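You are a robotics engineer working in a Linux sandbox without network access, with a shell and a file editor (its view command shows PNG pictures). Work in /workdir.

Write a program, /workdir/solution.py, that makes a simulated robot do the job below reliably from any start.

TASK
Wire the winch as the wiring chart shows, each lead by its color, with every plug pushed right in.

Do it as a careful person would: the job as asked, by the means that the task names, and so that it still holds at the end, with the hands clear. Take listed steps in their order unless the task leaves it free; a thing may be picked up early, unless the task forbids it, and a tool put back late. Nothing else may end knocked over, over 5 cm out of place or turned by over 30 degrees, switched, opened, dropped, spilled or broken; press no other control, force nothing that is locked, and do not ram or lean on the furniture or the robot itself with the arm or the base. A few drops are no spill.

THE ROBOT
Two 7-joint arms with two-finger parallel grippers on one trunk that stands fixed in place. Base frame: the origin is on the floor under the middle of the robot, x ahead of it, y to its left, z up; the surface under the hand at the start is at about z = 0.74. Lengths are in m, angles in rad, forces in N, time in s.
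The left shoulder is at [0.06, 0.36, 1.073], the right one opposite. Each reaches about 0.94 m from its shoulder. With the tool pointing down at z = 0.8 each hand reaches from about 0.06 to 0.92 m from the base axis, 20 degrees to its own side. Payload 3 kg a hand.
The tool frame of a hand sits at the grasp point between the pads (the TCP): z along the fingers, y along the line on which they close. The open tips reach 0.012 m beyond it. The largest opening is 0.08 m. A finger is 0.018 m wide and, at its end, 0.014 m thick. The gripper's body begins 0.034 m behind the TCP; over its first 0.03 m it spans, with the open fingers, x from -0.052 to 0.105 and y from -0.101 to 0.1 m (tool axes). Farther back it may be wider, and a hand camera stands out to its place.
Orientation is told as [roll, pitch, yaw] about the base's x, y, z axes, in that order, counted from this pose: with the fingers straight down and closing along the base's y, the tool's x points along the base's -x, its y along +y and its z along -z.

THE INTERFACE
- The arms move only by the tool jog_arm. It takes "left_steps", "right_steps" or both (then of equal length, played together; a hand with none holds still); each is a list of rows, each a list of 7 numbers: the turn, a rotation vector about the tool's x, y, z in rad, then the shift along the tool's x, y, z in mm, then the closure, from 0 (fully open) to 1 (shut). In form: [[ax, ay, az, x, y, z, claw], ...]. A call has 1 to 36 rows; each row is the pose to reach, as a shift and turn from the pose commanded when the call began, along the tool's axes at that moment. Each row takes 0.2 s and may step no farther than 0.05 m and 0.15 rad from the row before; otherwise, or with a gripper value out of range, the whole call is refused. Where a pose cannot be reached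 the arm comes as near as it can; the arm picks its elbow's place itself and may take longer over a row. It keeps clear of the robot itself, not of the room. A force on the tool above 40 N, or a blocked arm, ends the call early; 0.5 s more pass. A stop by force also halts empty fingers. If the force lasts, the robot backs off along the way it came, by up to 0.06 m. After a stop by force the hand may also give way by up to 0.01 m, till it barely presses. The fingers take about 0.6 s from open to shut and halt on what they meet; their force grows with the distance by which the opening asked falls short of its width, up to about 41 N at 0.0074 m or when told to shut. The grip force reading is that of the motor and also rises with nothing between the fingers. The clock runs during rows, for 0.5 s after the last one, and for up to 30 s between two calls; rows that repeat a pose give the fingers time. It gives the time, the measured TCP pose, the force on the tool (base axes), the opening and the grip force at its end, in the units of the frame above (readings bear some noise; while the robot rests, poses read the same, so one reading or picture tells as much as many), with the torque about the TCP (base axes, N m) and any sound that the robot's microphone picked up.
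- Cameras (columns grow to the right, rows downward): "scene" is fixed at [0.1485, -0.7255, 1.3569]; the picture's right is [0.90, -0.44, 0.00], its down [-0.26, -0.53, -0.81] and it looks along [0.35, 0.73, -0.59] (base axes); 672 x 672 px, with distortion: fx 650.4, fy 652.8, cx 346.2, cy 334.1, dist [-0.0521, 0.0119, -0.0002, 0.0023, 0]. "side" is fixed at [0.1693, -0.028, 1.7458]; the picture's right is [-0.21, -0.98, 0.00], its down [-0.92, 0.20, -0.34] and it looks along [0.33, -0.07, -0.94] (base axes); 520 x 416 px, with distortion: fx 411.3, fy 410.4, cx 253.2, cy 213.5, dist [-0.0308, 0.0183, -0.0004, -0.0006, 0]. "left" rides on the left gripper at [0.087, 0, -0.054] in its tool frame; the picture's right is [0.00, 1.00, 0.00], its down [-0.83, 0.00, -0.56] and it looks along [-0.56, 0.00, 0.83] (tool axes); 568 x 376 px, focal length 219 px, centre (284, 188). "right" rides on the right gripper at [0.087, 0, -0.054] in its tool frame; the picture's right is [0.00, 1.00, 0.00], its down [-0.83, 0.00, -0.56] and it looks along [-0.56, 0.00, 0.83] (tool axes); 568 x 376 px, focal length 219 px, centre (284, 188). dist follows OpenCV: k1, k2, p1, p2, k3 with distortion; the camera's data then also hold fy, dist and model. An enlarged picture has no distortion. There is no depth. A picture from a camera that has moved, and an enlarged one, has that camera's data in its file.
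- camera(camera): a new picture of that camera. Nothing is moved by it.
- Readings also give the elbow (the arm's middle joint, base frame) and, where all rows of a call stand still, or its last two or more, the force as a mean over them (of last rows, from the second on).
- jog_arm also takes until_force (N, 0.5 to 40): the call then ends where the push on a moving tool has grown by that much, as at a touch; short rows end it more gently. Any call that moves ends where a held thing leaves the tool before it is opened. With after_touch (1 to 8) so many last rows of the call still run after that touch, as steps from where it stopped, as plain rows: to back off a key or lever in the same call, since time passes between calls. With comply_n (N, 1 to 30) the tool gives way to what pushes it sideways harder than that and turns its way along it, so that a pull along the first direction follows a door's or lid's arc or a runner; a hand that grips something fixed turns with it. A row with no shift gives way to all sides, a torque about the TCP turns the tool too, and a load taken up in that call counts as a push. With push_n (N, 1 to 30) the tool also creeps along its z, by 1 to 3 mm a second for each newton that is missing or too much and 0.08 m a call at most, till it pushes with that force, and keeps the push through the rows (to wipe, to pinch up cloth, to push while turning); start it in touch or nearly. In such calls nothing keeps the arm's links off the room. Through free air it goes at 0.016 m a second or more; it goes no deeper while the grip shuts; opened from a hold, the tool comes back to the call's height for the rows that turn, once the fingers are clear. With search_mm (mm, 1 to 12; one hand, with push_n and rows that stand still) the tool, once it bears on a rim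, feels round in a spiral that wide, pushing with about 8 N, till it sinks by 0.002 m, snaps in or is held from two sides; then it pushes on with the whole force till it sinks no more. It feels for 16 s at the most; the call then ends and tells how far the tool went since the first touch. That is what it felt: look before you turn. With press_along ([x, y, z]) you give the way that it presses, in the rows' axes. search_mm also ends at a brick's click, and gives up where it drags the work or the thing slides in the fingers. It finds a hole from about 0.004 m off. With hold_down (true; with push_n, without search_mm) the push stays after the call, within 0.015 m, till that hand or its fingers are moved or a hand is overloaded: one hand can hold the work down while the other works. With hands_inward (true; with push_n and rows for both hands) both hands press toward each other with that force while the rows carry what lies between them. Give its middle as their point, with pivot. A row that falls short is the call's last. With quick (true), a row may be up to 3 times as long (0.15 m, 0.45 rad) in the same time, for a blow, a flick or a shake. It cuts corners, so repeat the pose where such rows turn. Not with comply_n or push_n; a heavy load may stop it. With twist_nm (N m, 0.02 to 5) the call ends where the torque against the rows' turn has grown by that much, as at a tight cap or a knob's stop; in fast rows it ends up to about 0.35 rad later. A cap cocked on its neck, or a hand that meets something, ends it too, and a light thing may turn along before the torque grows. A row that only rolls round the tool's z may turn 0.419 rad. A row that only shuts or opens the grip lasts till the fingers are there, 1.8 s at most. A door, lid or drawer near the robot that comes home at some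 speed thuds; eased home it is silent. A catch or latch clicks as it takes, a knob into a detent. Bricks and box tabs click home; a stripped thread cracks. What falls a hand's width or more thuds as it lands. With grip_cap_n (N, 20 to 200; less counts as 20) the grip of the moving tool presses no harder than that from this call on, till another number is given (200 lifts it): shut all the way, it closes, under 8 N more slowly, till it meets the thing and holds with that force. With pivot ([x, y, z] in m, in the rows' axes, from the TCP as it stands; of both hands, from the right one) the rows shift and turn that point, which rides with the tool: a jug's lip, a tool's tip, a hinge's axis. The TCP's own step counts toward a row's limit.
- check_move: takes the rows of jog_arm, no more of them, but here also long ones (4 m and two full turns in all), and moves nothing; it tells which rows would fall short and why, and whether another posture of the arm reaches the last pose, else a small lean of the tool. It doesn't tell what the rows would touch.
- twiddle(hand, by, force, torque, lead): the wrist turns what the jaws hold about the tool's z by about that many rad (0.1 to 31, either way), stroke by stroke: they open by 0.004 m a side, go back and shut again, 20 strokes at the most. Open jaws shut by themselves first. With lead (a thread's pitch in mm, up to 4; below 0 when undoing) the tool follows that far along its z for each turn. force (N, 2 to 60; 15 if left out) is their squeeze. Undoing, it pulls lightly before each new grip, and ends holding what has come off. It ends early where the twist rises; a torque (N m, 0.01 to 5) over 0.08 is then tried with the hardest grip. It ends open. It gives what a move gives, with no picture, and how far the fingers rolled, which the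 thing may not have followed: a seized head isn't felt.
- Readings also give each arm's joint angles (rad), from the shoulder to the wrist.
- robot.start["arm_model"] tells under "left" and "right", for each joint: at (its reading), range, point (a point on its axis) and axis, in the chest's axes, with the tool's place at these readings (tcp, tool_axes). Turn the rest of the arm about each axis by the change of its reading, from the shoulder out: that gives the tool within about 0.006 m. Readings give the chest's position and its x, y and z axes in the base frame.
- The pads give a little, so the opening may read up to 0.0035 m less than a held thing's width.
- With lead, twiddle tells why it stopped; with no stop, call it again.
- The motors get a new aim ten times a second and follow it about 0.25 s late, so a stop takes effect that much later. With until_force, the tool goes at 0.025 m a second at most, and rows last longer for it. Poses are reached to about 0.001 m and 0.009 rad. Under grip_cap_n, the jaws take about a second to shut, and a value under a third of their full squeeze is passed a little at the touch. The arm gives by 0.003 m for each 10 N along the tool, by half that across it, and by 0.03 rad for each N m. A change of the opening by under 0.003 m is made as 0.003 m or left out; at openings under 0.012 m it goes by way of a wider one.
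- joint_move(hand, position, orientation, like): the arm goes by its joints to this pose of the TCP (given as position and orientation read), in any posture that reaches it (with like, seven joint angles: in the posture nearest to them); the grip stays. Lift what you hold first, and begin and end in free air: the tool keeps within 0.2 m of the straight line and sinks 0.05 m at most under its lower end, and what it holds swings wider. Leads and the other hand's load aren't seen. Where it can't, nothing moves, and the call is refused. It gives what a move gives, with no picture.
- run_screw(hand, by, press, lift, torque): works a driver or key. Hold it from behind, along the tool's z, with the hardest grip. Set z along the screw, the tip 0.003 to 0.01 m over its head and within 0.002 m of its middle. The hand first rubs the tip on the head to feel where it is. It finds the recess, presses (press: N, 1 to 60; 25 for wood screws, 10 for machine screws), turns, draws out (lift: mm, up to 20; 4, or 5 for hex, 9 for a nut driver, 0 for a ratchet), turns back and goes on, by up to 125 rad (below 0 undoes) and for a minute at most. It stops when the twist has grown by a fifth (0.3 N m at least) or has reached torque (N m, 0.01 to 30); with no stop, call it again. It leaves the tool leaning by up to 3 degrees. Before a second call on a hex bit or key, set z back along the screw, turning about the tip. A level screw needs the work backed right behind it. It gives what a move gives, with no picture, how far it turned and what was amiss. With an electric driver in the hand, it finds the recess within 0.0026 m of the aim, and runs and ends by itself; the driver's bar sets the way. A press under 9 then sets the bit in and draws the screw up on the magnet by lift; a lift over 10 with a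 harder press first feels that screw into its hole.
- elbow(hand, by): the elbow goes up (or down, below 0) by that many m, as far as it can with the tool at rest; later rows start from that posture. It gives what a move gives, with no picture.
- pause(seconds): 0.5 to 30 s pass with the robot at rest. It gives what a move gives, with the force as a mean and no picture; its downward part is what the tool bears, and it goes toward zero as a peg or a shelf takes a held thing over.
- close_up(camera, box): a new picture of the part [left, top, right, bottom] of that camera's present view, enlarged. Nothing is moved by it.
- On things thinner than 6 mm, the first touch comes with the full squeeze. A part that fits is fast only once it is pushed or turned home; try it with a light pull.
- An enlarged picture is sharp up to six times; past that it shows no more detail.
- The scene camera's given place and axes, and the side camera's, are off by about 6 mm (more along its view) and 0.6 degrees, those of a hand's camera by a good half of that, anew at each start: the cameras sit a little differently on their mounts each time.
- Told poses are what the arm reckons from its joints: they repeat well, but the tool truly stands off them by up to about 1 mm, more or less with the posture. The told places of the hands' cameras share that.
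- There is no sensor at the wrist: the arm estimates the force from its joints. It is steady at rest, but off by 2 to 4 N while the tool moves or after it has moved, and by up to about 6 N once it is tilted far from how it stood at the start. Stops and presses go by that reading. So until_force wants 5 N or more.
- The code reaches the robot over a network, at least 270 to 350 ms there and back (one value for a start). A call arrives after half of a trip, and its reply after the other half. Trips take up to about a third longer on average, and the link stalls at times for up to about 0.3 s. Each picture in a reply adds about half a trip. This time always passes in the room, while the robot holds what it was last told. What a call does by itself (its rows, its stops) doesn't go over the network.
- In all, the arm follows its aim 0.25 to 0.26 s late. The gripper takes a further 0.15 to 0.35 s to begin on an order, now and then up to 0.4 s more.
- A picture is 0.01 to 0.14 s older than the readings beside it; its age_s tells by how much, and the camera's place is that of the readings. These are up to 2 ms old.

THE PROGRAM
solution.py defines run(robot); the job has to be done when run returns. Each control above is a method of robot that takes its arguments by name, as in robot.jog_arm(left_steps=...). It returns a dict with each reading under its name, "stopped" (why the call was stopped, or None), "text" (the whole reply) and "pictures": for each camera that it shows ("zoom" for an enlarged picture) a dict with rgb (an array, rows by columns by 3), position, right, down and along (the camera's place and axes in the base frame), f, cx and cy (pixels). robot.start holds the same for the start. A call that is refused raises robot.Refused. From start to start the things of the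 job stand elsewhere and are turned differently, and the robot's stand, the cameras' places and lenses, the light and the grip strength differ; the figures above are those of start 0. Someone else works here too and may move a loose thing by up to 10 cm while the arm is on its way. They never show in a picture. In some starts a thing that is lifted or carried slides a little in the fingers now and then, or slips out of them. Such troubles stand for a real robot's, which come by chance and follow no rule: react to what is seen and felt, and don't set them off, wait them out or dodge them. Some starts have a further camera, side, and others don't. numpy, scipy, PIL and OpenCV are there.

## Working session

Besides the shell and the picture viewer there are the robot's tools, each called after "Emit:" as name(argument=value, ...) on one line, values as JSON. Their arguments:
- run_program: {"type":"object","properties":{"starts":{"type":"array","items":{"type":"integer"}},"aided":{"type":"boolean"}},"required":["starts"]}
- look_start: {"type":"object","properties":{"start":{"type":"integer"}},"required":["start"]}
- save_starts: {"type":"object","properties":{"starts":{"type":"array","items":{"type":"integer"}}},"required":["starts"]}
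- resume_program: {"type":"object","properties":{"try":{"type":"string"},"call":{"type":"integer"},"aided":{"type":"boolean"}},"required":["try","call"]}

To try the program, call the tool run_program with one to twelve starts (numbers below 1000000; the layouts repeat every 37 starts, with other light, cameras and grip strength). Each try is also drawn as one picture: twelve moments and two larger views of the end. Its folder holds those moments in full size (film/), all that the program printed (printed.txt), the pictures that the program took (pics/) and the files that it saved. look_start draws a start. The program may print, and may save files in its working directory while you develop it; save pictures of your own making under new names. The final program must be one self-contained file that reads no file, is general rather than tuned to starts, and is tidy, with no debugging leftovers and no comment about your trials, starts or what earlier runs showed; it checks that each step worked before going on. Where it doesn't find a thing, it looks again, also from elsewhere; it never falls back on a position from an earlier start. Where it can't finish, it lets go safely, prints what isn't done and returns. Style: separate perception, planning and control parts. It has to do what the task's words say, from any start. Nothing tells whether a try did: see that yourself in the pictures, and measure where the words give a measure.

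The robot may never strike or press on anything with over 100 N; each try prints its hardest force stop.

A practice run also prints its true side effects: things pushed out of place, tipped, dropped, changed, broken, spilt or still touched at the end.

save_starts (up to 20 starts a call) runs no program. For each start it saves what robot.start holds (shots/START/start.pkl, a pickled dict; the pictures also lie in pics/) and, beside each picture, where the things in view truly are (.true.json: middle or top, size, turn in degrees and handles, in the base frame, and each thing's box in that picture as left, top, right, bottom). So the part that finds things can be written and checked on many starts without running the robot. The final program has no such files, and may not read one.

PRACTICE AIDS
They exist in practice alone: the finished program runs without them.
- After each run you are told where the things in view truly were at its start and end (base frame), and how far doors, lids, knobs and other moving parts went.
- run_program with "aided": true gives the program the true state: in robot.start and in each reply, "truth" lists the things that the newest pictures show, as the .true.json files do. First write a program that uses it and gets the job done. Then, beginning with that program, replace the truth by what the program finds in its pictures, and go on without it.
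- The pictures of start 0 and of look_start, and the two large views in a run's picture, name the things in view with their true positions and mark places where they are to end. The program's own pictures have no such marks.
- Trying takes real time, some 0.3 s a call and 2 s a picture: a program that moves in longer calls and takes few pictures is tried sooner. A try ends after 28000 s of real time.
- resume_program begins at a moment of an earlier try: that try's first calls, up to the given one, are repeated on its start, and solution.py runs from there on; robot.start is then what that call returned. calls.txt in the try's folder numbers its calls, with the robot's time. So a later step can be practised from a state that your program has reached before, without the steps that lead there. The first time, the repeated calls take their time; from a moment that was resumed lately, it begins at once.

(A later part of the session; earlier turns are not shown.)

```bash
cd /workdir/dev; cat p4.py hook.py dv.py s1.py lg.py
```

```text
# ---------------------------------------------------------------------------------------------
# Control
# ---------------------------------------------------------------------------------------------

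OVERVIEW_Z = TABLE_Z + 0.23
RELEASE_OPENING = 0.028     # wide enough to let go, narrow enough to pass between seated plugs
TOUCH_FORCE = 6
PUSH_FORCE = 30
HOME = 0.0025               # a plug is home with its collar no farther than this from the socket
ATTEMPTS = 8


class Mishap(Exception):
    """A step did not work out."""


class Arm:
    """One arm with its gripper and camera. Rows count from the commanded pose, so that is kept as the aim."""

    def __init__(self, robot, hand):
        self.robot, self.hand, self.reply = robot, hand, robot.start
        self.kinematics = Kinematics(robot.start, hand)
        self.aim, self.closure, self.mount = self.pose, 0.0, np.zeros(6)
        self.first_view = View(robot.start["pictures"][hand], hand, self.pose, self.opening)

    @property
    def pose(self):
        turn = Rotation.from_euler("xyz", self.reply[f"{self.hand}_orientation"])
        return Pose(np.array(self.reply[f"{self.hand}_position"]), turn.as_matrix() @ FINGERS_DOWN)

    @property
    def opening(self):
        return self.reply[f"{self.hand}_width"]

    def call(self, control, **arguments):
        try:
            return control(**arguments)
        except self.robot.Refused as refusal:
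            raise Mishap(f"a call was refused: {refusal}") from refusal

    def jog(self, *goals, opening=None, step=0.04, rest=0, **guard):
        """Straight moves through the goals. With a guard it tells whether the call was stopped early."""
        if opening is not None:
            self.closure = float(np.clip(1 - opening / FULL_OPENING, 0, 1))
        poses = [self.aim]
        for goal in goals or [self.aim]:
            poses += poses[-1].path_to(goal, step, 0.12)
        rows = [[*self.aim.turn_to(pose).tolist(),
                 *(1000 * (pose.position - self.aim.position) @ self.aim.axes).tolist(), self.closure]
                for pose in poses[1:] + poses[-1:] * rest]
        self.reply = self.call(self.robot.jog_arm, **{f"{self.hand}_steps": rows}, **guard)
        stopped = self.reply["stopped"]
        self.aim = replace(poses[-1], position=self.pose.position) if stopped or "push_n" in guard else poses[-1]
        if not guard and (stopped or np.linalg.norm(self.pose.position - self.aim.position) > 0.006):
            raise Mishap(f"the {self.hand} hand fell short: {stopped or 'out of reach'}")
        return bool(stopped)

    def travel(self, goal, step=0.45, turn=1.2):
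        """A long move by the joints, in parts short enough to stay near the straight line."""
        poses = self.pose.path_to(goal, step, turn)
        for pose in poses:
            joints = self.kinematics.posture(pose)
            if joints is None:
                if pose is poses[-1]:
                    raise Mishap(f"a pose is out of the {self.hand} hand's reach")
                continue
            orientation = Rotation.from_matrix(pose.axes @ FINGERS_DOWN).as_euler("xyz")
            self.reply = self.call(self.robot.joint_move, hand=self.hand, position=pose.position.tolist(),
                                   orientation=orientation.tolist(), like=joints.tolist())
            self.aim = self.pose if self.reply["stopped"] else pose
            if self.reply["stopped"]:
                raise Mishap(f"the {self.hand} hand was stopped: {self.reply['stopped']}")

    def approach(self, goal):
        """Travels with the empty hand. Where the wrist has to roll far, it does so high over the table."""
        joints = self.kinematics.posture(goal)
        if joints is not None and abs(joints[6] - self.reply[f"{self.hand}_joint angles"][6]) > 2.2:
            for pose in (self.pose, goal):
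                if pose.position[2] < OVERVIEW_Z - 0.05 and self.kinematics.reaches(pose.at_height(OVERVIEW_Z)):
                    self.travel(pose.at_height(OVERVIEW_Z), turn=np.inf)
        self.travel(goal)

    def look(self, points=None):
        """A picture from the hand's camera, enlarged round the points if there are any."""
        if points is None:
            picture = self.call(self.robot.camera, camera=self.hand)["pictures"][self.hand]
        else:
            first, now = self.first_view, self.pose
            pixels = first.project(first.tool.position + (points - now.position) @ now.axes @ first.tool.axes.T)
            size = np.array(first.rgb.shape[1::-1])
            box = np.r_[np.clip(pixels.min(axis=0) - 4, 0, size - 40), np.clip(pixels.max(axis=0) + 4, 40, size)]
            picture = self.call(self.robot.close_up, camera=self.hand, box=box.astype(int).tolist())["pictures"]["zoom"]
        view = View(picture, self.hand, self.pose, self.opening)
        view.remount(self.mount)
        return view

    def holds(self, grip):
        """Whether the shut fingers stand as far apart as the plug's barrel, or its cable, makes them."""
        return self.closure == 1 and (0.0115 if -grip.back > HEEL - 0.01 else 0.001) < self.opening < 0.016

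    def heard_snap(self):
        return "snap" in self.reply["text"]

    def press(self, way):
        """Presses the held plug along this way, feeling for the hole. Tells whether it snapped in."""
        self.jog(rest=4, push_n=PUSH_FORCE, press_along=(way @ self.aim.axes).tolist(), search_mm=6)
        return self.heard_snap()


class Job:
    def __init__(self, robot):
        self.arms = {hand: Arm(robot, hand) for hand in ("left", "right")}
        self.active = None
        self.row = self.wiring = None
        self.places = {}      # colour: where along the row its leftmost loose plug was last seen
        self.gaps = {}        # socket with a plug in it: how far that stands out from home
        self.attempt = 0
        self.pushes = 0

    def use(self, hand):
        """Gives the table to one hand, or to none; the other waits at its side."""
        if self.active not in (None, hand):
            arm = self.arms[self.active]
            side = arm.kinematics.side
            arm.travel(Pose(np.array([0.45, 0.6 * side, 1.05]), attitude(0.3 * side, LEAN)), step=0.6)
        self.active = hand
        return self.arms.get(hand)

    def go_to(self, pose, *also):
        """Brings an empty hand to the pose: the one at work if it reaches this and the other poses."""
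        for hand in sorted(self.arms, key=lambda hand: hand != self.active):
            if self.arms[hand].kinematics.reaches(pose, *also):
                arm = self.use(hand)
                arm.approach(pose)
                return arm
        raise Mishap("a pose is out of both hands' reach")

    def survey(self):
        """Finds the sockets, calibrates both cameras on them and reads the chart."""
        for ahead, aside in ((0.48, 0.0), (0.48, 0.12), (0.48, -0.12), (0.56, 0.05), (0.42, -0.05)):
            views = []
            for arm in self.arms.values():
                across = aside + 0.28 * arm.kinematics.side
                arm.jog(Pose(np.array([ahead, across, 1.02]), attitude(0, 0.3, camera_ahead=False)))
                views += [arm.look(around(np.array([ahead + 0.24, across + half, SOCKET_Z]), 0.1, 0.16, 0.012))
                          for half in (-0.15, 0.15)]
            row = find_row(views)
            if row:
                break
        else:
            raise Mishap("the sockets were not all found")

        def stand(depth, along, height):
            point = row.point(depth, along - 0.6 * row.origin[1], height)
            return point + max(0.0, 0.45 - point[0]) * row.inward

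        def half_row(side):
            return around(row.point(0, 0.11 * side, SOCKET_Z), 0.02, 0.2, 0.02)

        for arm in self.arms.values():
            side = arm.kinematics.side
            arm.jog(Pose(stand(-0.16, 0.34 * side, 0.96), attitude(row.heading - 0.5 * side, 0.15, camera_ahead=False)))
            views.append(arm.look(half_row(side)))
        for hand in ("right", "left"):
            arm = self.use(hand)
            side = arm.kinematics.side
            arm.travel(Pose(stand(-0.2, 0.09 * side, 0.9), attitude(row.heading, 1.1)), turn=np.inf)
            views.append(arm.look(half_row(side)))
            arm.travel(Pose(stand(-0.24, 0.04 * side, 1.0), attitude(row.heading, 1.4)))
            views.append(arm.look(around(row.point(0.1, 0, 0.93), 0.1, 0.25, 0.12)))
            self.wiring = self.wiring or read_chart(views[-1], row)
        self.row, mounts = adjust_row(views, row)
        for hand, arm in self.arms.items():
            arm.mount = mounts[hand]
        for depth, along in ((-0.15, 0.0), (-0.2, 0.1), (-0.2, -0.1)):
            if not self.wiring:
                arm = self.go_to(Pose(stand(depth, along, 1.05), attitude(row.heading, 1.4)))
                self.wiring = read_chart(arm.look(around(row.point(0.2, 0, 0.95), 0.05, 0.22, 0.12)), self.row)
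        if not self.wiring:
            raise Mishap("the chart could not be read")

    def socket_plug(self, index):
        """The plug that belongs in a socket, as it stands when it is home."""
        return Plug(self.wiring[index], self.row.sockets[index] - COLLAR * self.row.inward, self.row.heading)

    def seated_plugs(self):
        return [replace(self.socket_plug(index), centre=self.socket_plug(index).at(-gap))
                for index, gap in self.gaps.items()]

    def find(self, colour):
        """Looks for a lead where it was last seen, then all over the table. Gives its loose plugs and the sight."""
        known = [self.places[colour] + offset for offset in np.roll((-0.03, 0.09, -0.12), -self.attempt)[:2]
                 if colour in self.places]
        for depth, along in [(-0.17, along) for along in known] + list(product((-0.17, -0.09), (0.2, -0.2, 0.45, -0.45))):
            pose = Pose(self.row.point(depth, along, OVERVIEW_Z), attitude(self.row.heading, LEAN))
            if not any(arm.kinematics.reaches(pose) for arm in self.arms.values()):
                continue
            sight = scan_table(self.go_to(pose).look(), self.row, self.seated_plugs())
            for plug in sorted(sight.plugs, key=lambda plug: self.row.along(plug.centre)):
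                self.places[plug.colour] = self.row.along(plug.centre)
            if any(plug.colour == colour for plug in sight.plugs):
                return left_to_right([plug for plug in sight.plugs if plug.colour == colour]), sight
        raise Mishap(f"no loose {colour} plug was seen")

    def crosses_wiring(self, start, end):
        low, high = (end, start - 0.05) if end < start else (start + 0.05, end)
        return any(low < self.row.places[index] < high for index in self.gaps)

    def plan(self, hands, plugs, sight, errand):
        arms = {hand: self.arms[hand].kinematics for hand in hands}
        transfer = plan_transfer(arms, self.row, plugs, sight, self.seated_plugs(), errand)
        if transfer is None:
            raise Mishap(f"no hand can take the {plugs[0].colour} plug")
        return transfer

    def take(self, rough, errand):
        """Measures the plug of a roughly planned transfer from close by and lifts it. Gives the exact transfer."""
        arm, row, colour = self.use(rough.hand), self.row, rough.plug.colour
        arm.approach(rough.grasp.pose.shifted(HOVER * UP))
        view = arm.look(around(rough.plug.at(-0.005), 0.06, 0.06, 0.008))
        sight = scan_table(view, row, self.seated_plugs())
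        plug = measure_plug(view, sight, rough.plug)
        if plug is None:
            raise Mishap(f"the {colour} plug is not where it was")
        if plug.at(-HOLD_BACK)[2] < LYING_Z + 0.006:
            plug = replace(plug, centre=view.at_height(view.project(plug.centre), LYING_Z), pitch=0.0)
        transfer = self.plan([rough.hand], [plug], sight, errand)
        grasp = transfer.grasp
        if np.linalg.norm(arm.aim.turn_to(grasp.pose)) > 0.35:
            arm.approach(grasp.pose.shifted(HOVER * UP))
        arm.jog(grasp.pose.shifted(0.06 * UP), grasp.pose.shifted(0.02 * UP), opening=grasp.opening, rest=1)
        arm.jog(grasp.pose.shifted(-0.003 * UP), step=0.003, until_force=TOUCH_FORCE)
        if arm.pose.position[2] > grasp.pose.position[2] + 0.007:
            raise Mishap(f"something lies in the fingers' way to the {colour} plug")
        arm.jog(arm.aim.shifted(0.0005 * UP), opening=0)
        if not arm.holds(grasp.grip):
            raise Mishap(f"the fingers missed the {colour} plug")
        lifted = arm.aim.at_height(max(DRAG_Z, arm.aim.position[2] + 0.02))
        arm.jog(lifted, *[self.drawn_back(lifted)] * bool(row.depth(lifted.position) > -0.09))
        return transfer

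    def drawn_back(self, pose):
        return pose.shifted(min(0, -0.11 - self.row.depth(pose.position)) * self.row.inward)

    def carry(self, transfer, way):
        arm = self.arms[transfer.hand]
        for pose in way:
            self.places[transfer.plug.colour] = self.row.along((arm.pose.position + pose.position) / 2)
            arm.travel(pose, step=0.25)
            if not arm.holds(transfer.grasp.grip):
                raise Mishap(f"the {transfer.plug.colour} plug slipped in the fingers")
        self.places[transfer.plug.colour] = self.row.along(arm.pose.position)

    def let_go(self):
        """Lays down what the hand at work holds, and lifts the open hand."""
        arm = self.arms[self.active]
        if arm.closure == 1 and arm.opening > 0.001 and arm.pose.position[2] > LYING_Z + 0.02:
            with suppress(Mishap):
                low = self.drawn_back(arm.pose).at_height(LYING_Z + 0.03)
                if np.linalg.norm(low.position - arm.pose.position) > 0.06:
                    arm.travel(low.at_height(DRAG_Z), step=0.25)
                arm.jog(low, low.at_height(LYING_Z + 0.0095), step=0.006, until_force=TOUCH_FORCE)
        with suppress(Mishap):
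            arm.jog(opening=max(arm.opening, RELEASE_OPENING), rest=1)
        with suppress(Mishap):
            arm.jog(arm.aim.at_height(max(arm.aim.position[2], LYING_Z + HOVER + 0.01)))

    def push_home(self, arm, grip, index):
        """Pushes the held plug into the socket in front of it and lets go. One that is not fast is drawn back."""
        row = self.row
        self.pushes += 1
        if not arm.press(row.inward):
            if row.depth(arm.pose.position) > row.depth(entry_pose(row, index, grip, -0.015).position):
                arm.jog(arm.aim.shifted(0.025 * row.inward), step=0.002, until_force=PUSH_FORCE + 5)
            if not arm.heard_snap():
                if not arm.jog(entry_pose(row, index, grip, 0.035), step=0.004, until_force=2 * TOUCH_FORCE):
                    return False
                arm.press(row.inward)
        self.gaps[index] = 0.0
        arm.jog(opening=RELEASE_OPENING, rest=1)
        arm.jog(arm.aim.shifted(0.035 * UP - 0.015 * row.inward), self.inspection_pose(index))
        return True

    def insert(self, transfer, index):
        """Measures how the plug sits in the fingers, lines it up and pushes it home. Tells whether it went in."""
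        arm, grip, row = self.arms[transfer.hand], transfer.grasp.grip, self.row
        for slant in (0.0, 0.12):
            expected = Plug(self.wiring[index], arm.pose.position + grip.back * row.inward - grip.above * UP, row.heading)
            held = measure_held(arm.look(around(expected.centre, 0.048, 0.02, 0.008)), expected, slant)
            grip = held and grip.corrected(arm.pose.position, held)
            if not (grip and grip.suits_socket):
                return False
            arm.jog(entry_pose(row, index, grip, 0.008))
            if self.push_home(arm, grip, index):
                return True
        return False

    def plug_in(self, index):
        """One try at getting a loose plug into a socket. It may end with the plug laid down for another grip."""
        colour, row = self.wiring[index], self.row
        partner = next((other for other in self.gaps if self.wiring[other] == colour), None)
        if partner is not None and not self.attempt:
            self.places[colour] = row.places[partner] - TRAIL
        plugs, sight = self.find(colour)
        if partner is None:
            hanging = self.crosses_wiring(self.places[colour], row.places[index])
            errand = Errand(row.places[index] - 0.07 * hanging, index, hanging)
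        else:
            errand = Errand(row.places[partner] - TRAIL, index, tethered=True)
        transfer = self.take(self.plan(self.arms, plugs, sight, errand), errand)
        self.carry(transfer, transfer.way)
        if transfer.to_socket:
            if self.insert(transfer, index):
                return
            print(f"The {colour} plug did not go in; taking it anew.")
            self.carry(transfer, [transfer.spot])
        self.let_go()

    def inspection_pose(self, index):
        return Pose(self.row.sockets[index] - 0.095 * self.row.inward + 0.07 * UP, attitude(self.row.heading, LEAN))

    def inspect(self, index):
        """Measures how far a socket's plug stands out, and forgets the plug if it is not there."""
        pose, plug, arm = self.inspection_pose(index), self.socket_plug(index), self.arms.get(self.active)
        if arm is None or np.linalg.norm(arm.pose.position - pose.position) > 0.01:
            arm = self.go_to(pose)
        self.gaps[index] = seating_gap(arm.look(around(plug.at(-0.02), 0.045, 0.04, 0.008)), plug)
        if self.gaps[index] is None:
            del self.gaps[index]

    def push_again(self, index):
        """Takes a plug that is only partly in its socket, and pushes it home."""
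        grip = Grip.from_table()
        pose = grip.pose(self.socket_plug(index).at(-self.gaps[index]), self.row.heading)
        arm = self.go_to(self.inspection_pose(index), entry_pose(self.row, index, grip, -0.04))
        arm.jog(pose.shifted(0.035 * UP - 0.015 * self.row.inward), opening=RELEASE_OPENING, rest=2)
        arm.jog(pose, step=0.005, until_force=TOUCH_FORCE)
        arm.jog(opening=0)
        if not (arm.holds(grip) and self.push_home(arm, grip, index)):
            del self.gaps[index]
            raise Mishap(f"the {self.wiring[index]} plug could not be pushed home")

    def connect(self, index):
        """One step toward a socket with its plug home. Tells whether that is seen to be so."""
        if index not in self.gaps:
            self.plug_in(index)
        elif self.gaps[index] > HOME:
            self.push_again(index)
        if index in self.gaps:
            self.inspect(index)
        return self.gaps.get(index, np.inf) <= HOME

    def shift(self, colour, place):
        """One try at getting a lead's left plug to a place along the row. Tells whether it lies there already."""
        plugs, sight = self.find(colour)
        start = self.places[colour]
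        if abs(start - place) < 0.06:
            return True
        if self.crosses_wiring(start, place):
            errand = Errand(place, hanging=True)
        elif place > start:
            errand = Errand(place, overshoot=0.05)
        else:
            plugs, errand = plugs[::-1], Errand(place - TRAIL)
        rough = self.plan(self.arms, plugs, sight, errand)
        if abs(self.row.along(rough.spot.position - rough.plug.centre + self.row.origin)) < 0.04:
            return True
        transfer = self.take(rough, errand)
        self.carry(transfer, transfer.way)
        self.let_go()
        return False

    def persist(self, step, *arguments):
        """Repeats a step until it tells that it is finished, letting go after every mishap."""
        for self.attempt in range(ATTEMPTS):
            try:
                if step(*arguments):
                    return
            except Mishap as mishap:
                print(f"Trying again: {mishap}.")
                self.let_go()

    def work(self):
        self.survey()
        order = work_order(self.wiring)
        for colour in COLOURS:
            if colour not in self.places:
                self.persist(self.find, colour)
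        parked = parking_places(order, self.places, self.row)
        for colour, place in parked.items():
            self.persist(self.shift, colour, place)
        for colour, index in order:
            if parked.pop(colour, None) is not None:
                while parked:
                    self.persist(self.shift, parked.popitem()[0], waiting_place(self.row))
            self.persist(self.connect, index)
        for _ in range(3):      # go over all sockets until none needs another push
            pushes = self.pushes
            for index in reversed(range(len(self.wiring))):
                self.persist(self.connect, index)
            if self.pushes == pushes:
                break

    def finish(self):
        """Takes the hands clear and tells what is not done."""
        if self.active:
            self.let_go()
            with suppress(Mishap):
                self.use(None)
        missing = [f"{colour} in socket {index + 1} from the left" for index, colour in enumerate(self.wiring or [])
                   if self.gaps.get(index, np.inf) > HOME]
        if not self.wiring:
            print("Not done: no lead is plugged in.")
        else:
            print(f"Not done: {', '.join(missing)}." if missing else "All plugs are home.")


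def run(robot):
    job = Job(robot)
    try:
        job.work()
    except Mishap as mishap:
        print(f"Stopping: {mishap}.")
    job.finish()


# ===== development hook: logs calls, keeps pictures =====
import pickle as _pk, time as _tm, traceback as _tb
_LOG=open('log.txt','w'); _N=[0]; _TRUTH=[None]; _T0=_tm.time()
np.set_printoptions(precision=4,suppress=True,linewidth=220)
def _log(*a):
    print(*a,file=_LOG); _LOG.flush()
_print=print
def print(*a,**k):
    if 'file' not in k: _log('PRINT',*a)
    _print(*a,**k)
_call=Arm.call
def _logged(self,control,**kw):
    _N[0]+=1; t=_tm.time()
    try: L=_call(self,control,**kw)
    except Mishap as m:
        _log(_N[0],'REFUSED',m); raise
    _TRUTH[0]=L.get('truth'); h=self.hand
    if 'camera' not in kw:
        ex=[l for l in L['text'].split('\n') if not l.startswith(('left_','right_','chest','t:','left joints','right joints'))]
        kind='jm' if 'like' in kw else 'jog%d'%len(kw[h+'_steps'])
        _log(_N[0],kind,h[0],'t',L['t'],L[h+'_position'],L[h+'_orientation'],'w',L[h+'_width'],'F',L[h+'_wrist_force'],'q',np.round(L[h+'_joint angles'],2).tolist(),'real %.0f'%(_tm.time()-t),[e[:90] for e in ex] or '')
    return L
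Arm.call=_logged
_look=Arm.look
def _kept(self,points=None):
    import sys
    v=_look(self,points); v.truth=_TRUTH[0]; who=sys._getframe(1).f_code.co_name
    name=f'v{_N[0]:03d}_{who}'
    _pk.dump(dict(rgb=v.rgb.astype(np.uint8),position=v.told_position,right=v.told_axes[:,0],down=v.told_axes[:,1],along=v.told_axes[:,2],f=v.focal,cx=v.middle[0],cy=v.middle[1],hand=v.hand,tool=(v.tool.position,v.tool.axes),opening=v.opening,mount=self.mount,truth=v.truth,points=points,row=_JOB[0].row and (_JOB[0].row.sockets,_JOB[0].row.heading),home=sorted(_JOB[0].gaps)),open(name+'.pkl','wb'))
    _log(_N[0],'look',name,'f=%.0f'%v.focal); return v
Arm.look=_kept
def _short(x):
    if isinstance(x,Plug): return f'<{x.colour} {np.round(x.centre,4).tolist()} h={np.degrees(x.heading):.1f} p={np.degrees(x.pitch):.1f} s={x.score:.2f}>'
    if isinstance(x,Transfer): return f'<T {x.hand} sock={x.to_socket} open={x.grasp.opening:.3f} lean={x.grasp.grip.lean} back={x.grasp.grip.back} ahead={x.grasp.grip.camera_ahead} {x.plug.colour} h={np.degrees(x.plug.heading):.0f} skew={np.degrees(x.grasp.heading-x.plug.heading):.0f} way={[np.round(p.position,2).tolist() for p in x.way]}>'
    if isinstance(x,Sight): return _short(x.plugs)
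    if isinstance(x,Row): return f'<Row {x.heading:.4f} {x.sockets.mean(0)} {np.round(x.sockets[:,1],4).tolist()}>'
    if isinstance(x,(list,tuple)): return '['+', '.join(_short(a) for a in x)+']'
    return str(x)
def _trace(name):
    f=globals()[name]
    def g(*a,**k):
        t=_tm.time(); r=f(*a,**k)
        tr=''
        if name in('measure_plug','measure_held','seating_gap') and getattr(a[0],'truth',None):
            col=[x for x in a if isinstance(x,Plug)][0].colour
            tr=' TRUE '+str([(q['centre'],q['yaw']+90,q['tilt']) for q in a[0].truth if q['name']==col+' bullet plug'])
        _log('   ',name,'%.1fs'%(_tm.time()-t),_short(r),tr); return r
    globals()[name]=g
for _n in('find_row','adjust_row','read_chart','scan_table','measure_plug','measure_held','seating_gap','plan_transfer','parking_places'):
    if _n in globals(): _trace(_n)
_JOB=[None]; _init=Job.__init__
def _init2(self,robot):
    _JOB[0]=self; _init(self,robot)
Job.__init__=_init2
_run=run
def run(robot):
    try: _run(robot)
    except Exception:
        _log(_tb.format_exc()); raise
    _log('real total %.0f'%(_tm.time()-_T0))
from lib import *
import pickle,glob,time,os
from mont import mont
np.set_printoptions(precision=4,suppress=True,linewidth=220)
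def loadv(path):
    p=pickle.load(open(path,'rb'));v=View(p,p['hand'],Pose(*p['tool']),p['opening']);v.remount(p['mount']);v.truth=p['truth'];v.points=p['points']
    v.row=p['row'] and Row(*p['row']);v.home=p['home'];v.name=path.split('runs/')[-1][:-4];return v
def views(pat): return [loadv(f) for f in sorted(glob.glob('/workdir/runs/'+pat+'.pkl'))]
def img(v): return np.ascontiguousarray(v.rgb.astype(np.uint8))
def label(im,t): cv2.putText(im,t,(4,14),cv2.FONT_HERSHEY_SIMPLEX,0.45,(255,0,255),1,cv2.LINE_AA); return im

import json
LAY=json.load(open('/workdir/dev/lay.json'))
SOCK=np.array([0.295,0.193,0.137,0.04,-0.005,-0.05,-0.095,-0.14,-0.239,-0.291])
def true_row(i):
    xf,yc=LAY[i%37] if isinstance(LAY,list) else LAY[str(i%37)]
    return Row(np.c_[np.full(10,xf),SOCK+yc,np.full(10,0.782)],0.0)
def shot_views():
    for i in range(37):
        st=pickle.load(open(f'/workdir/shots/{i}/start.pkl','rb'))
        for h in ('left','right'):
            v=View(st['pictures'][h],h,Pose(np.array(st[h+'_position']),Rotation.from_euler('xyz',st[h+'_orientation']).as_matrix()@FINGERS_DOWN),0.08)
            T=json.load(open(f'/workdir/shots/{i}/pics/000_{h}.true.json')); v.truth=T if isinstance(T,list) else T['things']
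            v.row=true_row(i); v.name=f'shot{i}{h[0]}'; v.home=[]; yield v

def seated_of(v): return [Plug('grkgkrbyyb'[i].translate(str.maketrans({'g':'green','r':'red','k':'black','b':'blue','y':'yellow'})),v.row.sockets[i]-COLLAR*v.row.inward,v.row.heading) for i in v.home]
from dv import *
import sys
def sheet(vs,path,w,h,cols):
    ims=[]
    for v in vs:
        im=img(v); s=min(w/im.shape[1],h/im.shape[0]); im=cv2.resize(im,None,fx=s,fy=s,interpolation=cv2.INTER_AREA)
        c=np.zeros((h,w,3),np.uint8); c[:im.shape[0],:im.shape[1]]=im[:h,:w]; ims.append(label(c,v.name[-22:]))
    while len(ims)%cols: ims.append(np.zeros((h,w,3),np.uint8))
    cv2.imwrite(path,np.vstack([np.hstack(ims[i:i+cols]) for i in range(0,len(ims),cols)])[...,::-1])
if __name__=='__main__':
    vs=views(sys.argv[1]); a=[int(x) for x in sys.argv[2:]]
    if len(a)>3: vs=vs[a[3]:a[4]:(a[5] if len(a)>5 else 1)]
    print(len(vs),[(v.rgb.shape[:2],round(v.focal)) for v in vs[:4]])
    sheet(vs,'/workdir/v/s.png',*a[:3])
import sys,re,glob
for d in sorted(glob.glob('/workdir/runs/'+sys.argv[1])):
    L=open(d+'/log.txt').read().split('\n'); print('==',d[14:],L[-2][:60]); n='';last=None
    for l in L:
        m=re.match(r'(\d+) ',l)
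        if m: n=m[1]
        if 'PRINT' in l or 'REFUSED' in l or 'Error' in l: print(n,l[:170])
        elif 'passed its limit' in l or 'left the' in l or 'thud' in l or ('first touch' in l and 'snap' not in l): print(re.sub(r' q \[.*?\] real \d+','',l)[:330])
        elif 'plan_transfer' in l and len(sys.argv)>2:
            k=re.search(r'<T (\w)\w+ sock=(\w)\w+ open=(\S+) lean=(\S+) back=(\S+) ahead=(\w)\w+ (\w+) h=(\S+) skew=(\S+)',l)
            if last=='measure' and k: print(f'  {n}:{k[1]} {k[7][:3]} h{k[8]}'+(f' sk{k[9]}' if k[9] not in('0','-0') else '')+(f' lean{k[4]}' if k[4]!='0.5' else '')+(f' back{k[5]}' if k[5]!='0.016' else '')+(' behind' if k[6]=='F' else '')+(' relay' if k[2]=='F' else ''),end=';')
        if l.startswith('    '): last='measure' if 'measure_plug' in l else None
    print()
```

```bash
cd /workdir/dev; ls ../runs/011_start3 | head -30; grep -n "" ../runs/011_start3/log.txt | awk -F: '$2+0>=160 && $2+0<=200 || 0' | head -3 | cut -c1-200; awk '/^165 /{p=1} /^197 /{p=0} p' ../runs/011_start3/log.txt | sed -E 's/ q \[[^]]*\] real [0-9]+//' | cut -c1-420
```

```text
calls.txt
film
film.png
log.txt
pics
printed.txt
solution.py
v002_survey.pkl
v003_survey.pkl
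v005_survey.pkl
v006_survey.pkl
v008_survey.pkl
v010_survey.pkl
v012_survey.pkl
v014_survey.pkl
v018_survey.pkl
v020_survey.pkl
v022_find.pkl
v024_find.pkl
v026_find.pkl
v028_take.pkl
v040_find.pkl
v042_find.pkl
v044_find.pkl
v046_take.pkl
v054_insert.pkl
v059_inspect.pkl
v061_find.pkl
v063_take.pkl
v070_insert.pkl
221:160 jm l t 301.5 [0.6424, -0.1723, 0.8227] [-0.002, 0.505, -3.138] w 0.0139 F [2.4, 1.1, 2.6] q [0.17, 1.25, 0.98, 1.31, -1.62, 1.04, -1.61] real 5 
222:161 jog12 l t 305.0 [0.6422, -0.173, 0.7572] [-0.002, 0.503, -3.138] w 0.0139 F [1.4, 0.4, 2.2] q [0.23, 1.35, 0.9, 1.22, -1.66, 0.97, -1.58] real 9 
223:162 jog2 l t 306.6 [0.6424, -0.1728, 0.7573] [-0.002, 0.503, -3.138] w 0.0279 F [1.6, 0.4, 2.3] q [0.23, 1.35, 0.9, 1.22, -1.66, 0.97, -1.58] real 3 
165 look v165_find f=219
    scan_table 0.6s [<blue [0.6577, -0.1736, 0.7475] h=-3.5 p=0.0 s=1.00>, <blue [0.6358, -0.2828, 0.7475] h=-25.0 p=0.0 s=0.58>] 
166 jm l t 313.9 [0.6179, 0.3183, 0.9705] [0.003, 0.505, -3.142] w 0.0279 F [2.1, 0.2, 2.5] 
167 jm l t 316.5 [0.6172, 0.7188, 0.9701] [-0.002, 0.501, -3.14] w 0.0279 F [1.2, -1.7, 2.3] 
168 look v168_find f=219
    scan_table 0.8s [<yellow [0.6372, 0.6704, 0.7475] h=71.3 p=0.0 s=1.00>, <yellow [0.6618, 0.6557, 0.7475] h=34.9 p=0.0 s=1.00>] 
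    plan_transfer 2.0s <T left sock=True open=0.080 lean=0.5 back=0.012 ahead=True yellow h=71 skew=57 way=[[0.65, 0.67, 1.2], [0.65, -0.01, 1.2], [0.65, -0.01, 0.82], [0.71, 0.06, 0.79]]> 
169 jm l t 324.1 [0.6367, 0.6595, 0.97] [-0.002, 0.499, -0.899] w 0.0279 F [-0.4, 2.1, 1.4] 
170 jm l t 325.5 [0.6366, 0.66, 0.8447] [-0.004, 0.501, -0.899] w 0.0279 F [2.0, 2.0, 2.7] 
171 look v171_take f=394
    scan_table 0.6s [<yellow [0.6367, 0.6698, 0.7475] h=70.2 p=0.0 s=1.00>, <yellow [0.6604, 0.6554, 0.7475] h=36.3 p=0.0 s=0.95>] 
    measure_plug 0.1s <yellow [0.6368, 0.67, 0.7474] h=69.6 p=-2.2 s=0.42>  TRUE [([0.638, 0.671, 0.75], 252.0, 96), ([0.662, 0.656, 0.748], 213.0, 86)]
    plan_transfer 0.8s <T left sock=True open=0.080 lean=0.5 back=0.012 ahead=True yellow h=70 skew=57 way=[[0.65, 0.67, 1.2], [0.65, -0.01, 1.2], [0.65, -0.01, 0.82], [0.71, 0.06, 0.79]]> 
172 jog4 l t 329.2 [0.6365, 0.6591, 0.7753] [0.003, 0.503, -0.927] w 0.08 F [2.1, 1.5, 2.0] 
173 jog8 l t 331.8 [0.6362, 0.659, 0.7549] [0.002, 0.501, -0.929] w 0.08 F [0.9, 1.8, 1.7] ['stopped in row 8 (left hand): the force on the tool changed by as much as was asked; the c']
174 jog1 l t 333.6 [0.636, 0.6592, 0.7549] [0.004, 0.501, -0.927] w 0.0132 F [1.2, 1.8, 1.6] 
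175 jog2 l t 334.8 [0.6361, 0.6593, 0.8153] [0.002, 0.501, -0.927] w 0.0132 F [2.7, 0.8, -1.3] 
176 jm l t 337.2 [0.6406, 0.6648, 1.0065] [-0.002, 0.501, -2.032] w 0.013 F [2.6, 0.4, 0.5] 
177 jm l t 340.3 [0.6456, 0.6699, 1.1973] [0.0, 0.499, -3.136] w 0.013 F [1.1, -0.5, 0.0] 
178 jm l t 342.8 [0.6462, 0.4446, 1.1974] [0.002, 0.501, -3.134] w 0.013 F [2.9, 0.8, 0.6] 
179 jm l t 344.8 [0.6462, 0.216, 1.1976] [0.0, 0.501, 3.141] w 0.0132 F [2.3, -0.5, 2.7] 
180 jm l t 347.8 [0.6466, -0.0101, 1.1975] [-0.001, 0.498, -3.14] w 0.0132 F [2.7, 1.9, 0.0] 
181 jm l t 349.2 [0.6465, -0.0103, 1.01] [0.003, 0.501, -3.14] w 0.0132 F [3.3, -0.6, 3.5] 
182 jm l t 350.7 [0.6465, -0.0108, 0.823] [-0.002, 0.501, -3.141] w 0.0132 F [1.8, 0.3, 1.9] 
183 jm l t 351.9 [0.705, 0.059, 0.7905] [-0.002, 0.501, -3.14] w 0.0132 F [1.7, 0.1, 2.0] 
184 look v184_insert f=356
    measure_held 0.3s <yellow [0.7235, 0.0594, 0.7829] h=0.8 p=0.0 s=0.44>  TRUE [([0.724, 0.06, 0.787], 178.0, 99), ([0.698, -0.001, 0.754], 121.0, 71)]
185 jog1 l t 353.8 [0.7254, 0.0596, 0.7903] [-0.002, 0.499, -3.14] w 0.0132 F [2.1, 0.0, 1.1] 
186 jog5 l t 372.0 [0.737, 0.0578, 0.7963] [-0.002, 0.499, -3.136] w 0.013 F [-5.8, 4.9, 2.6] ['the left tool went since the first touch: [0.0008, -0.0016, 0.0063]']
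187 jog10 l t 374.9 [0.7014, 0.0601, 0.7902] [-0.001, 0.501, -3.14] w 0.013 F [3.8, -0.9, 2.3] 
188 look v188_insert f=352
    measure_held 0.3s <yellow [0.7188, 0.0592, 0.7832] h=0.6 p=2.9 s=0.40>  TRUE [([0.719, 0.06, 0.788], 176.0, 102), ([0.695, 0.0, 0.754], 123.0, 71)]
189 jog1 l t 376.7 [0.7289, 0.0592, 0.7901] [0.003, 0.447, -3.14] w 0.013 F [0.9, -0.1, 1.9] 
190 jog5 l t 394.5 [0.7375, 0.0586, 0.7964] [0.002, 0.447, -3.138] w 0.013 F [-7.7, 5.6, 1.2] ['the left tool went since the first touch: [0.0004, -0.0007, 0.0061]']
191 jog10 l t 397.4 [0.7037, 0.0598, 0.7915] [0.003, 0.448, -3.14] w 0.013 F [5.0, 0.8, 1.6] 
PRINT The yellow plug did not go in; taking it anew.
192 jm l t 398.6 [0.646, -0.0108, 0.822] [0.002, 0.501, -3.14] w 0.013 F [1.3, 1.1, 0.7] 
193 jog12 l t 402.1 [0.646, -0.0112, 0.7575] [0.002, 0.499, -3.14] w 0.013 F [2.5, 0.0, 3.7] 
194 jog2 l t 403.5 [0.6461, -0.011, 0.7576] [0.002, 0.499, -3.138] w 0.0281 F [2.6, 0.0, 3.9] 
195 jog3 l t 404.9 [0.6455, -0.0107, 0.8471] [0.002, 0.499, -3.14] w 0.0281 F [2.9, 1.1, 2.7] 
196 jm l t 406.8 [0.6182, 0.0793, 0.9699] [0.003, 0.496, -3.14] w 0.0281 F [3.6, -0.4, 0.6] 
```

```bash
cd /workdir/dev; python s1.py '011_start3/v1[6-9]*' 400 300 4 0 12; ls ../runs/011_start3/v1[6-9]*
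```

```text
7 [((376, 568), 219), ((376, 568), 219), ((376, 568), 394), ((376, 568), 356)]
../runs/011_start3/v165_find.pkl
../runs/011_start3/v168_find.pkl
../runs/011_start3/v171_take.pkl
../runs/011_start3/v184_insert.pkl
../runs/011_start3/v188_insert.pkl
../runs/011_start3/v197_find.pkl
../runs/011_start3/v199_take.pkl
```

View /workdir/v/s.png

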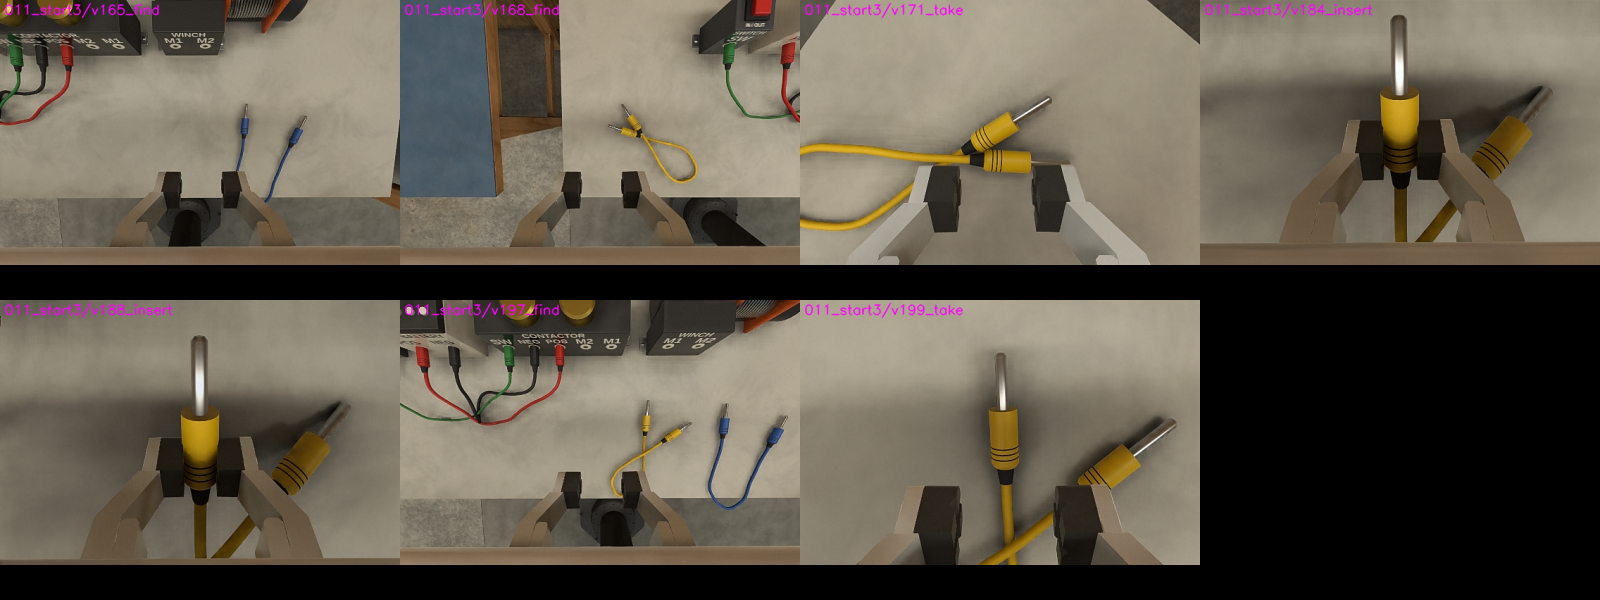

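```bash
cd /workdir/dev; awk '/^197 /{p=1} p' ../runs/011_start3/log.txt | grep -E "measure_held|measure_plug|first touch" | sed -E 's/ q \[[^]]*\] real [0-9]+//' | cut -c1-230 | head -48
```

```text
    measure_plug 0.1s <yellow [0.6638, -0.0138, 0.749] h=-2.8 p=3.8 s=0.38>  TRUE [([0.665, -0.014, 0.75], 178.0, 96), ([0.635, -0.076, 0.747], 124.0, 90)]
    measure_held 0.3s <yellow [0.7196, 0.0589, 0.7828] h=0.5 p=0.0 s=0.43>  TRUE [([0.72, 0.059, 0.786], 181.0, 96), ([0.698, 0.013, 0.757], 125.0, 66)]
208 jog5 l t 441.4 [0.739, 0.0646, 0.7926] [0.0, 0.494, -3.14] w 0.013 F [-4.5, 0.8, -2.5] ['the left tool went since the first touch: [0.0028, 0.0057, 0.0023]']
    measure_held 0.3s <yellow [0.7191, 0.0598, 0.7869] h=0.1 p=10.5 s=0.39>  TRUE [([0.72, 0.06, 0.791], 186.0, 108), ([0.705, 0.015, 0.753], 129.0, 73)]
    measure_plug 0.1s <yellow [0.6595, 0.059, 0.7462] h=0.8 p=3.1 s=0.40>  TRUE [([0.661, 0.06, 0.75], 182.0, 97), ([0.641, 0.008, 0.747], 133.0, 90)]
    measure_held 0.3s <yellow [0.7179, 0.0582, 0.7826] h=-0.4 p=0.0 s=0.41>  TRUE [([0.719, 0.059, 0.786], 181.0, 97), ([0.69, -0.001, 0.754], 118.0, 70)]
227 jog5 l t 489.5 [0.743, 0.0651, 0.7885] [0.0, 0.494, 3.142] w 0.013 F [-7.9, -0.3, -1.4] ['the left tool went since the first touch: [0.0018, 0.0059, -0.0019]']
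    measure_held 0.4s <yellow [0.7198, 0.0602, 0.7872] h=0.1 p=10.5 s=0.38>  TRUE [([0.721, 0.061, 0.79], 186.0, 106), ([0.708, 0.011, 0.752], 129.0, 74)]
    measure_plug 0.2s <yellow [0.6598, 0.0599, 0.7494] h=2.2 p=4.7 s=0.41>  TRUE [([0.661, 0.06, 0.75], 183.0, 97), ([0.64, 0.004, 0.747], 132.0, 90)]
    measure_held 0.4s <yellow [0.7184, 0.0586, 0.7817] h=0.5 p=0.0 s=0.39>  TRUE [([0.719, 0.059, 0.785], 181.0, 97), ([0.691, -0.001, 0.754], 119.0, 71)]
246 jog5 l t 532.6 [0.7627, 0.0614, 0.7759] [0.014, 0.48, -3.122] w 0.0132 F [-1.3, 1.0, 5.5] ['the left tool went since the first touch: [0.0213, 0.0022, -0.0148]', 'stopped in row 5 (left hand): it sank and bears again, or is he
    measure_held 0.3s None  TRUE [([0.704, 0.059, 0.79], 200.0, 154), ([0.72, 0.022, 0.748], 139.0, 84)]
    measure_plug 0.1s <yellow [0.664, 0.0665, 0.7466] h=17.1 p=3.4 s=0.40>  TRUE [([0.664, 0.067, 0.753], 192.0, 105), ([0.65, 0.011, 0.748], 133.0, 88)]
    measure_held 0.3s <yellow [0.7166, 0.0588, 0.7812] h=0.2 p=0.0 s=0.35>  TRUE [([0.717, 0.059, 0.788], 175.0, 105), ([0.686, 0.013, 0.765], 116.0, 69)]
266 jog5 l t 585.3 [0.7402, 0.0568, 0.7968] [0.002, 0.501, -3.138] w 0.013 F [-4.7, 3.4, 0.4] ['the left tool went since the first touch: [0.0008, -0.0018, 0.0059]']
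    measure_held 0.3s <yellow [0.7186, 0.0594, 0.7852] h=0.1 p=7.9 s=0.38>  TRUE [([0.72, 0.06, 0.791], 173.0, 107), ([0.688, 0.013, 0.767], 113.0, 71)]
    measure_plug 0.1s <yellow [0.6571, 0.0568, 0.7439] h=-3.5 p=3.8 s=0.36>  TRUE [([0.659, 0.057, 0.753], 172.0, 105), ([0.627, 0.011, 0.748], 114.0, 88)]
    measure_held 0.3s <yellow [0.717, 0.0592, 0.7813] h=0.2 p=0.0 s=0.36>  TRUE [([0.718, 0.06, 0.789], 175.0, 105), ([0.687, 0.014, 0.765], 116.0, 68)]
285 jog5 l t 632.4 [0.7395, 0.0565, 0.7977] [0.002, 0.499, -3.136] w 0.013 F [-6.9, 5.2, 2.5] ['the left tool went since the first touch: [0.0007, -0.002, 0.0059]']
    measure_held 0.3s <yellow [0.7198, 0.059, 0.7856] h=0.3 p=7.9 s=0.39>  TRUE [([0.721, 0.059, 0.792], 173.0, 107), ([0.689, 0.013, 0.768], 114.0, 71)]
    measure_plug 0.1s <yellow [0.659, 0.0582, 0.7435] h=-1.6 p=3.2 s=0.38>  TRUE [([0.66, 0.059, 0.753], 174.0, 105), ([0.629, 0.011, 0.748], 114.0, 88)]
    measure_held 0.3s <yellow [0.7164, 0.0589, 0.7803] h=-0.2 p=0.0 s=0.33>  TRUE [([0.718, 0.059, 0.79], 173.0, 108), ([0.687, 0.013, 0.766], 114.0, 72)]
304 jog5 l t 679.0 [0.7408, 0.0562, 0.7974] [0.0, 0.497, -3.138] w 0.013 F [-4.7, 2.8, 3.4] ['the left tool went since the first touch: [0.0012, -0.0023, 0.0056]']
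    measure_held 0.3s <yellow [0.7189, 0.0603, 0.7849] h=0.2 p=8.9 s=0.36>  TRUE [([0.721, 0.061, 0.793], 172.0, 112), ([0.69, 0.014, 0.768], 112.0, 73)]
    measure_plug 0.1s <yellow [0.6589, 0.0562, 0.746] h=-2.9 p=4.4 s=0.36>  TRUE [([0.66, 0.056, 0.753], 172.0, 105), ([0.628, 0.01, 0.748], 113.0, 88)]
    measure_held 0.3s <yellow [0.7174, 0.0587, 0.7807] h=0.5 p=0.0 s=0.35>  TRUE [([0.718, 0.059, 0.789], 174.0, 104), ([0.692, 0.017, 0.779], 118.0, 82)]
323 jog5 l t 727.0 [0.7429, 0.0606, 0.7982] [-0.002, 0.496, -3.138] w 0.0132 F [-5.8, 2.4, -0.8] ['the left tool went since the first touch: [0.0006, 0.0017, 0.0062]']
    measure_held 0.3s <yellow [0.7198, 0.0594, 0.7867] h=0.1 p=8.4 s=0.39>  TRUE [([0.721, 0.06, 0.793], 173.0, 106), ([0.695, 0.018, 0.781], 117.0, 82)]
    measure_plug 0.1s <yellow [0.6581, 0.0569, 0.7458] h=-3.1 p=2.6 s=0.35>  TRUE [([0.659, 0.058, 0.753], 173.0, 105), ([0.633, 0.017, 0.748], 117.0, 88)]
    measure_held 0.3s <yellow [0.722, -0.0394, 0.7834] h=1.0 p=0.0 s=0.39>  TRUE [([0.722, -0.039, 0.791], 174.0, 106), ([0.697, -0.082, 0.782], 116.0, 88)]
342 jog5 l t 774.6 [0.7421, -0.0357, 0.7857] [0.014, 0.501, 3.142] w 0.013 F [-6.6, -2.5, 0.5] ['the left tool went since the first touch: [0.0074, 0.004, -0.0039]']
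    measure_held 0.2s <yellow [0.7168, -0.0369, 0.7914] h=-0.6 p=24.0 s=0.36>  TRUE [([0.718, -0.036, 0.798], 167.0, 124), ([0.695, -0.08, 0.779], 111.0, 91)]
    measure_plug 0.1s <yellow [0.664, -0.0447, 0.7447] h=-5.3 p=1.8 s=0.30>  TRUE [([0.666, -0.043, 0.753], 170.0, 105), ([0.637, -0.084, 0.748], 112.0, 89)]
    measure_held 0.3s <yellow [0.7172, -0.0411, 0.7804] h=-0.2 p=0.0 s=0.31>  TRUE [([0.72, -0.04, 0.788], 174.0, 105), ([0.697, -0.078, 0.786], 118.0, 93)]
363 jog5 r t 831.9 [0.7441, -0.0361, 0.7879] [-0.009, 0.499, 3.136] w 0.013 F [-6.9, -3.2, -1.0] ['the right tool went since the first touch: [0.0028, 0.0028, -0.0047]']
    measure_held 0.3s <yellow [0.7172, -0.0406, 0.7859] h=-0.5 p=12.2 s=0.31>  TRUE [([0.721, -0.04, 0.794], 171.0, 113), ([0.7, -0.079, 0.787], 117.0, 95)]
    measure_plug 0.1s <yellow [0.6603, -0.0436, 0.745] h=-4.3 p=2.0 s=0.30>  TRUE [([0.661, -0.042, 0.753], 173.0, 105), ([0.637, -0.079, 0.748], 117.0, 89)]
    measure_held 0.3s <yellow [0.7183, -0.0406, 0.7816] h=-0.5 p=0.0 s=0.34>  TRUE [([0.72, -0.04, 0.791], 172.0, 108), ([0.698, -0.083, 0.781], 115.0, 88)]
382 jog5 r t 880.6 [0.7461, -0.0434, 0.7866] [0.0, 0.501, -3.142] w 0.013 F [-6.9, -2.8, 1.5] ['the right tool went since the first touch: [0.0094, -0.0043, -0.0042]']
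    measure_held 0.3s <yellow [0.713, -0.0402, 0.7875] h=-1.1 p=28.3 s=0.25>  TRUE [([0.717, -0.039, 0.798], 166.0, 128), ([0.697, -0.085, 0.776], 109.0, 89)]
    measure_plug 0.1s <yellow [0.6627, -0.0434, 0.7455] h=-5.9 p=1.5 s=0.31>  TRUE [([0.664, -0.042, 0.753], 171.0, 105), ([0.637, -0.084, 0.748], 112.0, 89)]
    measure_held 0.3s <yellow [0.7155, -0.0407, 0.7805] h=-0.4 p=0.0 s=0.30>  TRUE [([0.719, -0.04, 0.789], 173.0, 105), ([0.699, -0.077, 0.787], 119.0, 93)]
401 jog5 r t 928.4 [0.7455, -0.0391, 0.7871] [-0.009, 0.503, 3.136] w 0.013 F [-8.3, -4.7, 1.4] ['the right tool went since the first touch: [0.0029, -0.0002, -0.0055]']
    measure_held 0.3s <yellow [0.7174, -0.0407, 0.7863] h=-0.1 p=14.5 s=0.30>  TRUE [([0.721, -0.04, 0.794], 171.0, 114), ([0.702, -0.078, 0.788], 118.0, 97)]
    measure_plug 0.1s <yellow [0.66, -0.0435, 0.745] h=-4.2 p=1.6 s=0.29>  TRUE [([0.661, -0.042, 0.753], 173.0, 105), ([0.639, -0.079, 0.748], 117.0, 89)]
    measure_held 0.3s <yellow [0.7199, -0.0397, 0.7811] h=0.6 p=0.0 s=0.31>  TRUE [([0.722, -0.039, 0.789], 173.0, 106), ([0.701, -0.083, 0.781], 118.0, 87)]
420 jog5 r t 976.9 [0.7426, -0.0337, 0.7904] [0.0, 0.494, -3.14] w 0.013 F [-5.8, -3.9, -2.1] ['the right tool went since the first touch: [0.0035, 0.0055, -0.0011]']
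    measure_held 0.4s <yellow [0.7176, -0.0409, 0.7888] h=-0.2 p=16.5 s=0.33>  TRUE [([0.721, -0.04, 0.796], 170.0, 116), ([0.701, -0.085, 0.782], 115.0, 89)]
```

```bash
cd /workdir/dev; python s1.py '011_start3/v[2-3]*[et]' 400 265 4 0 16; 
```

```text
16 [((376, 568), 352), ((376, 568), 354), ((376, 568), 518), ((376, 568), 356)]
```

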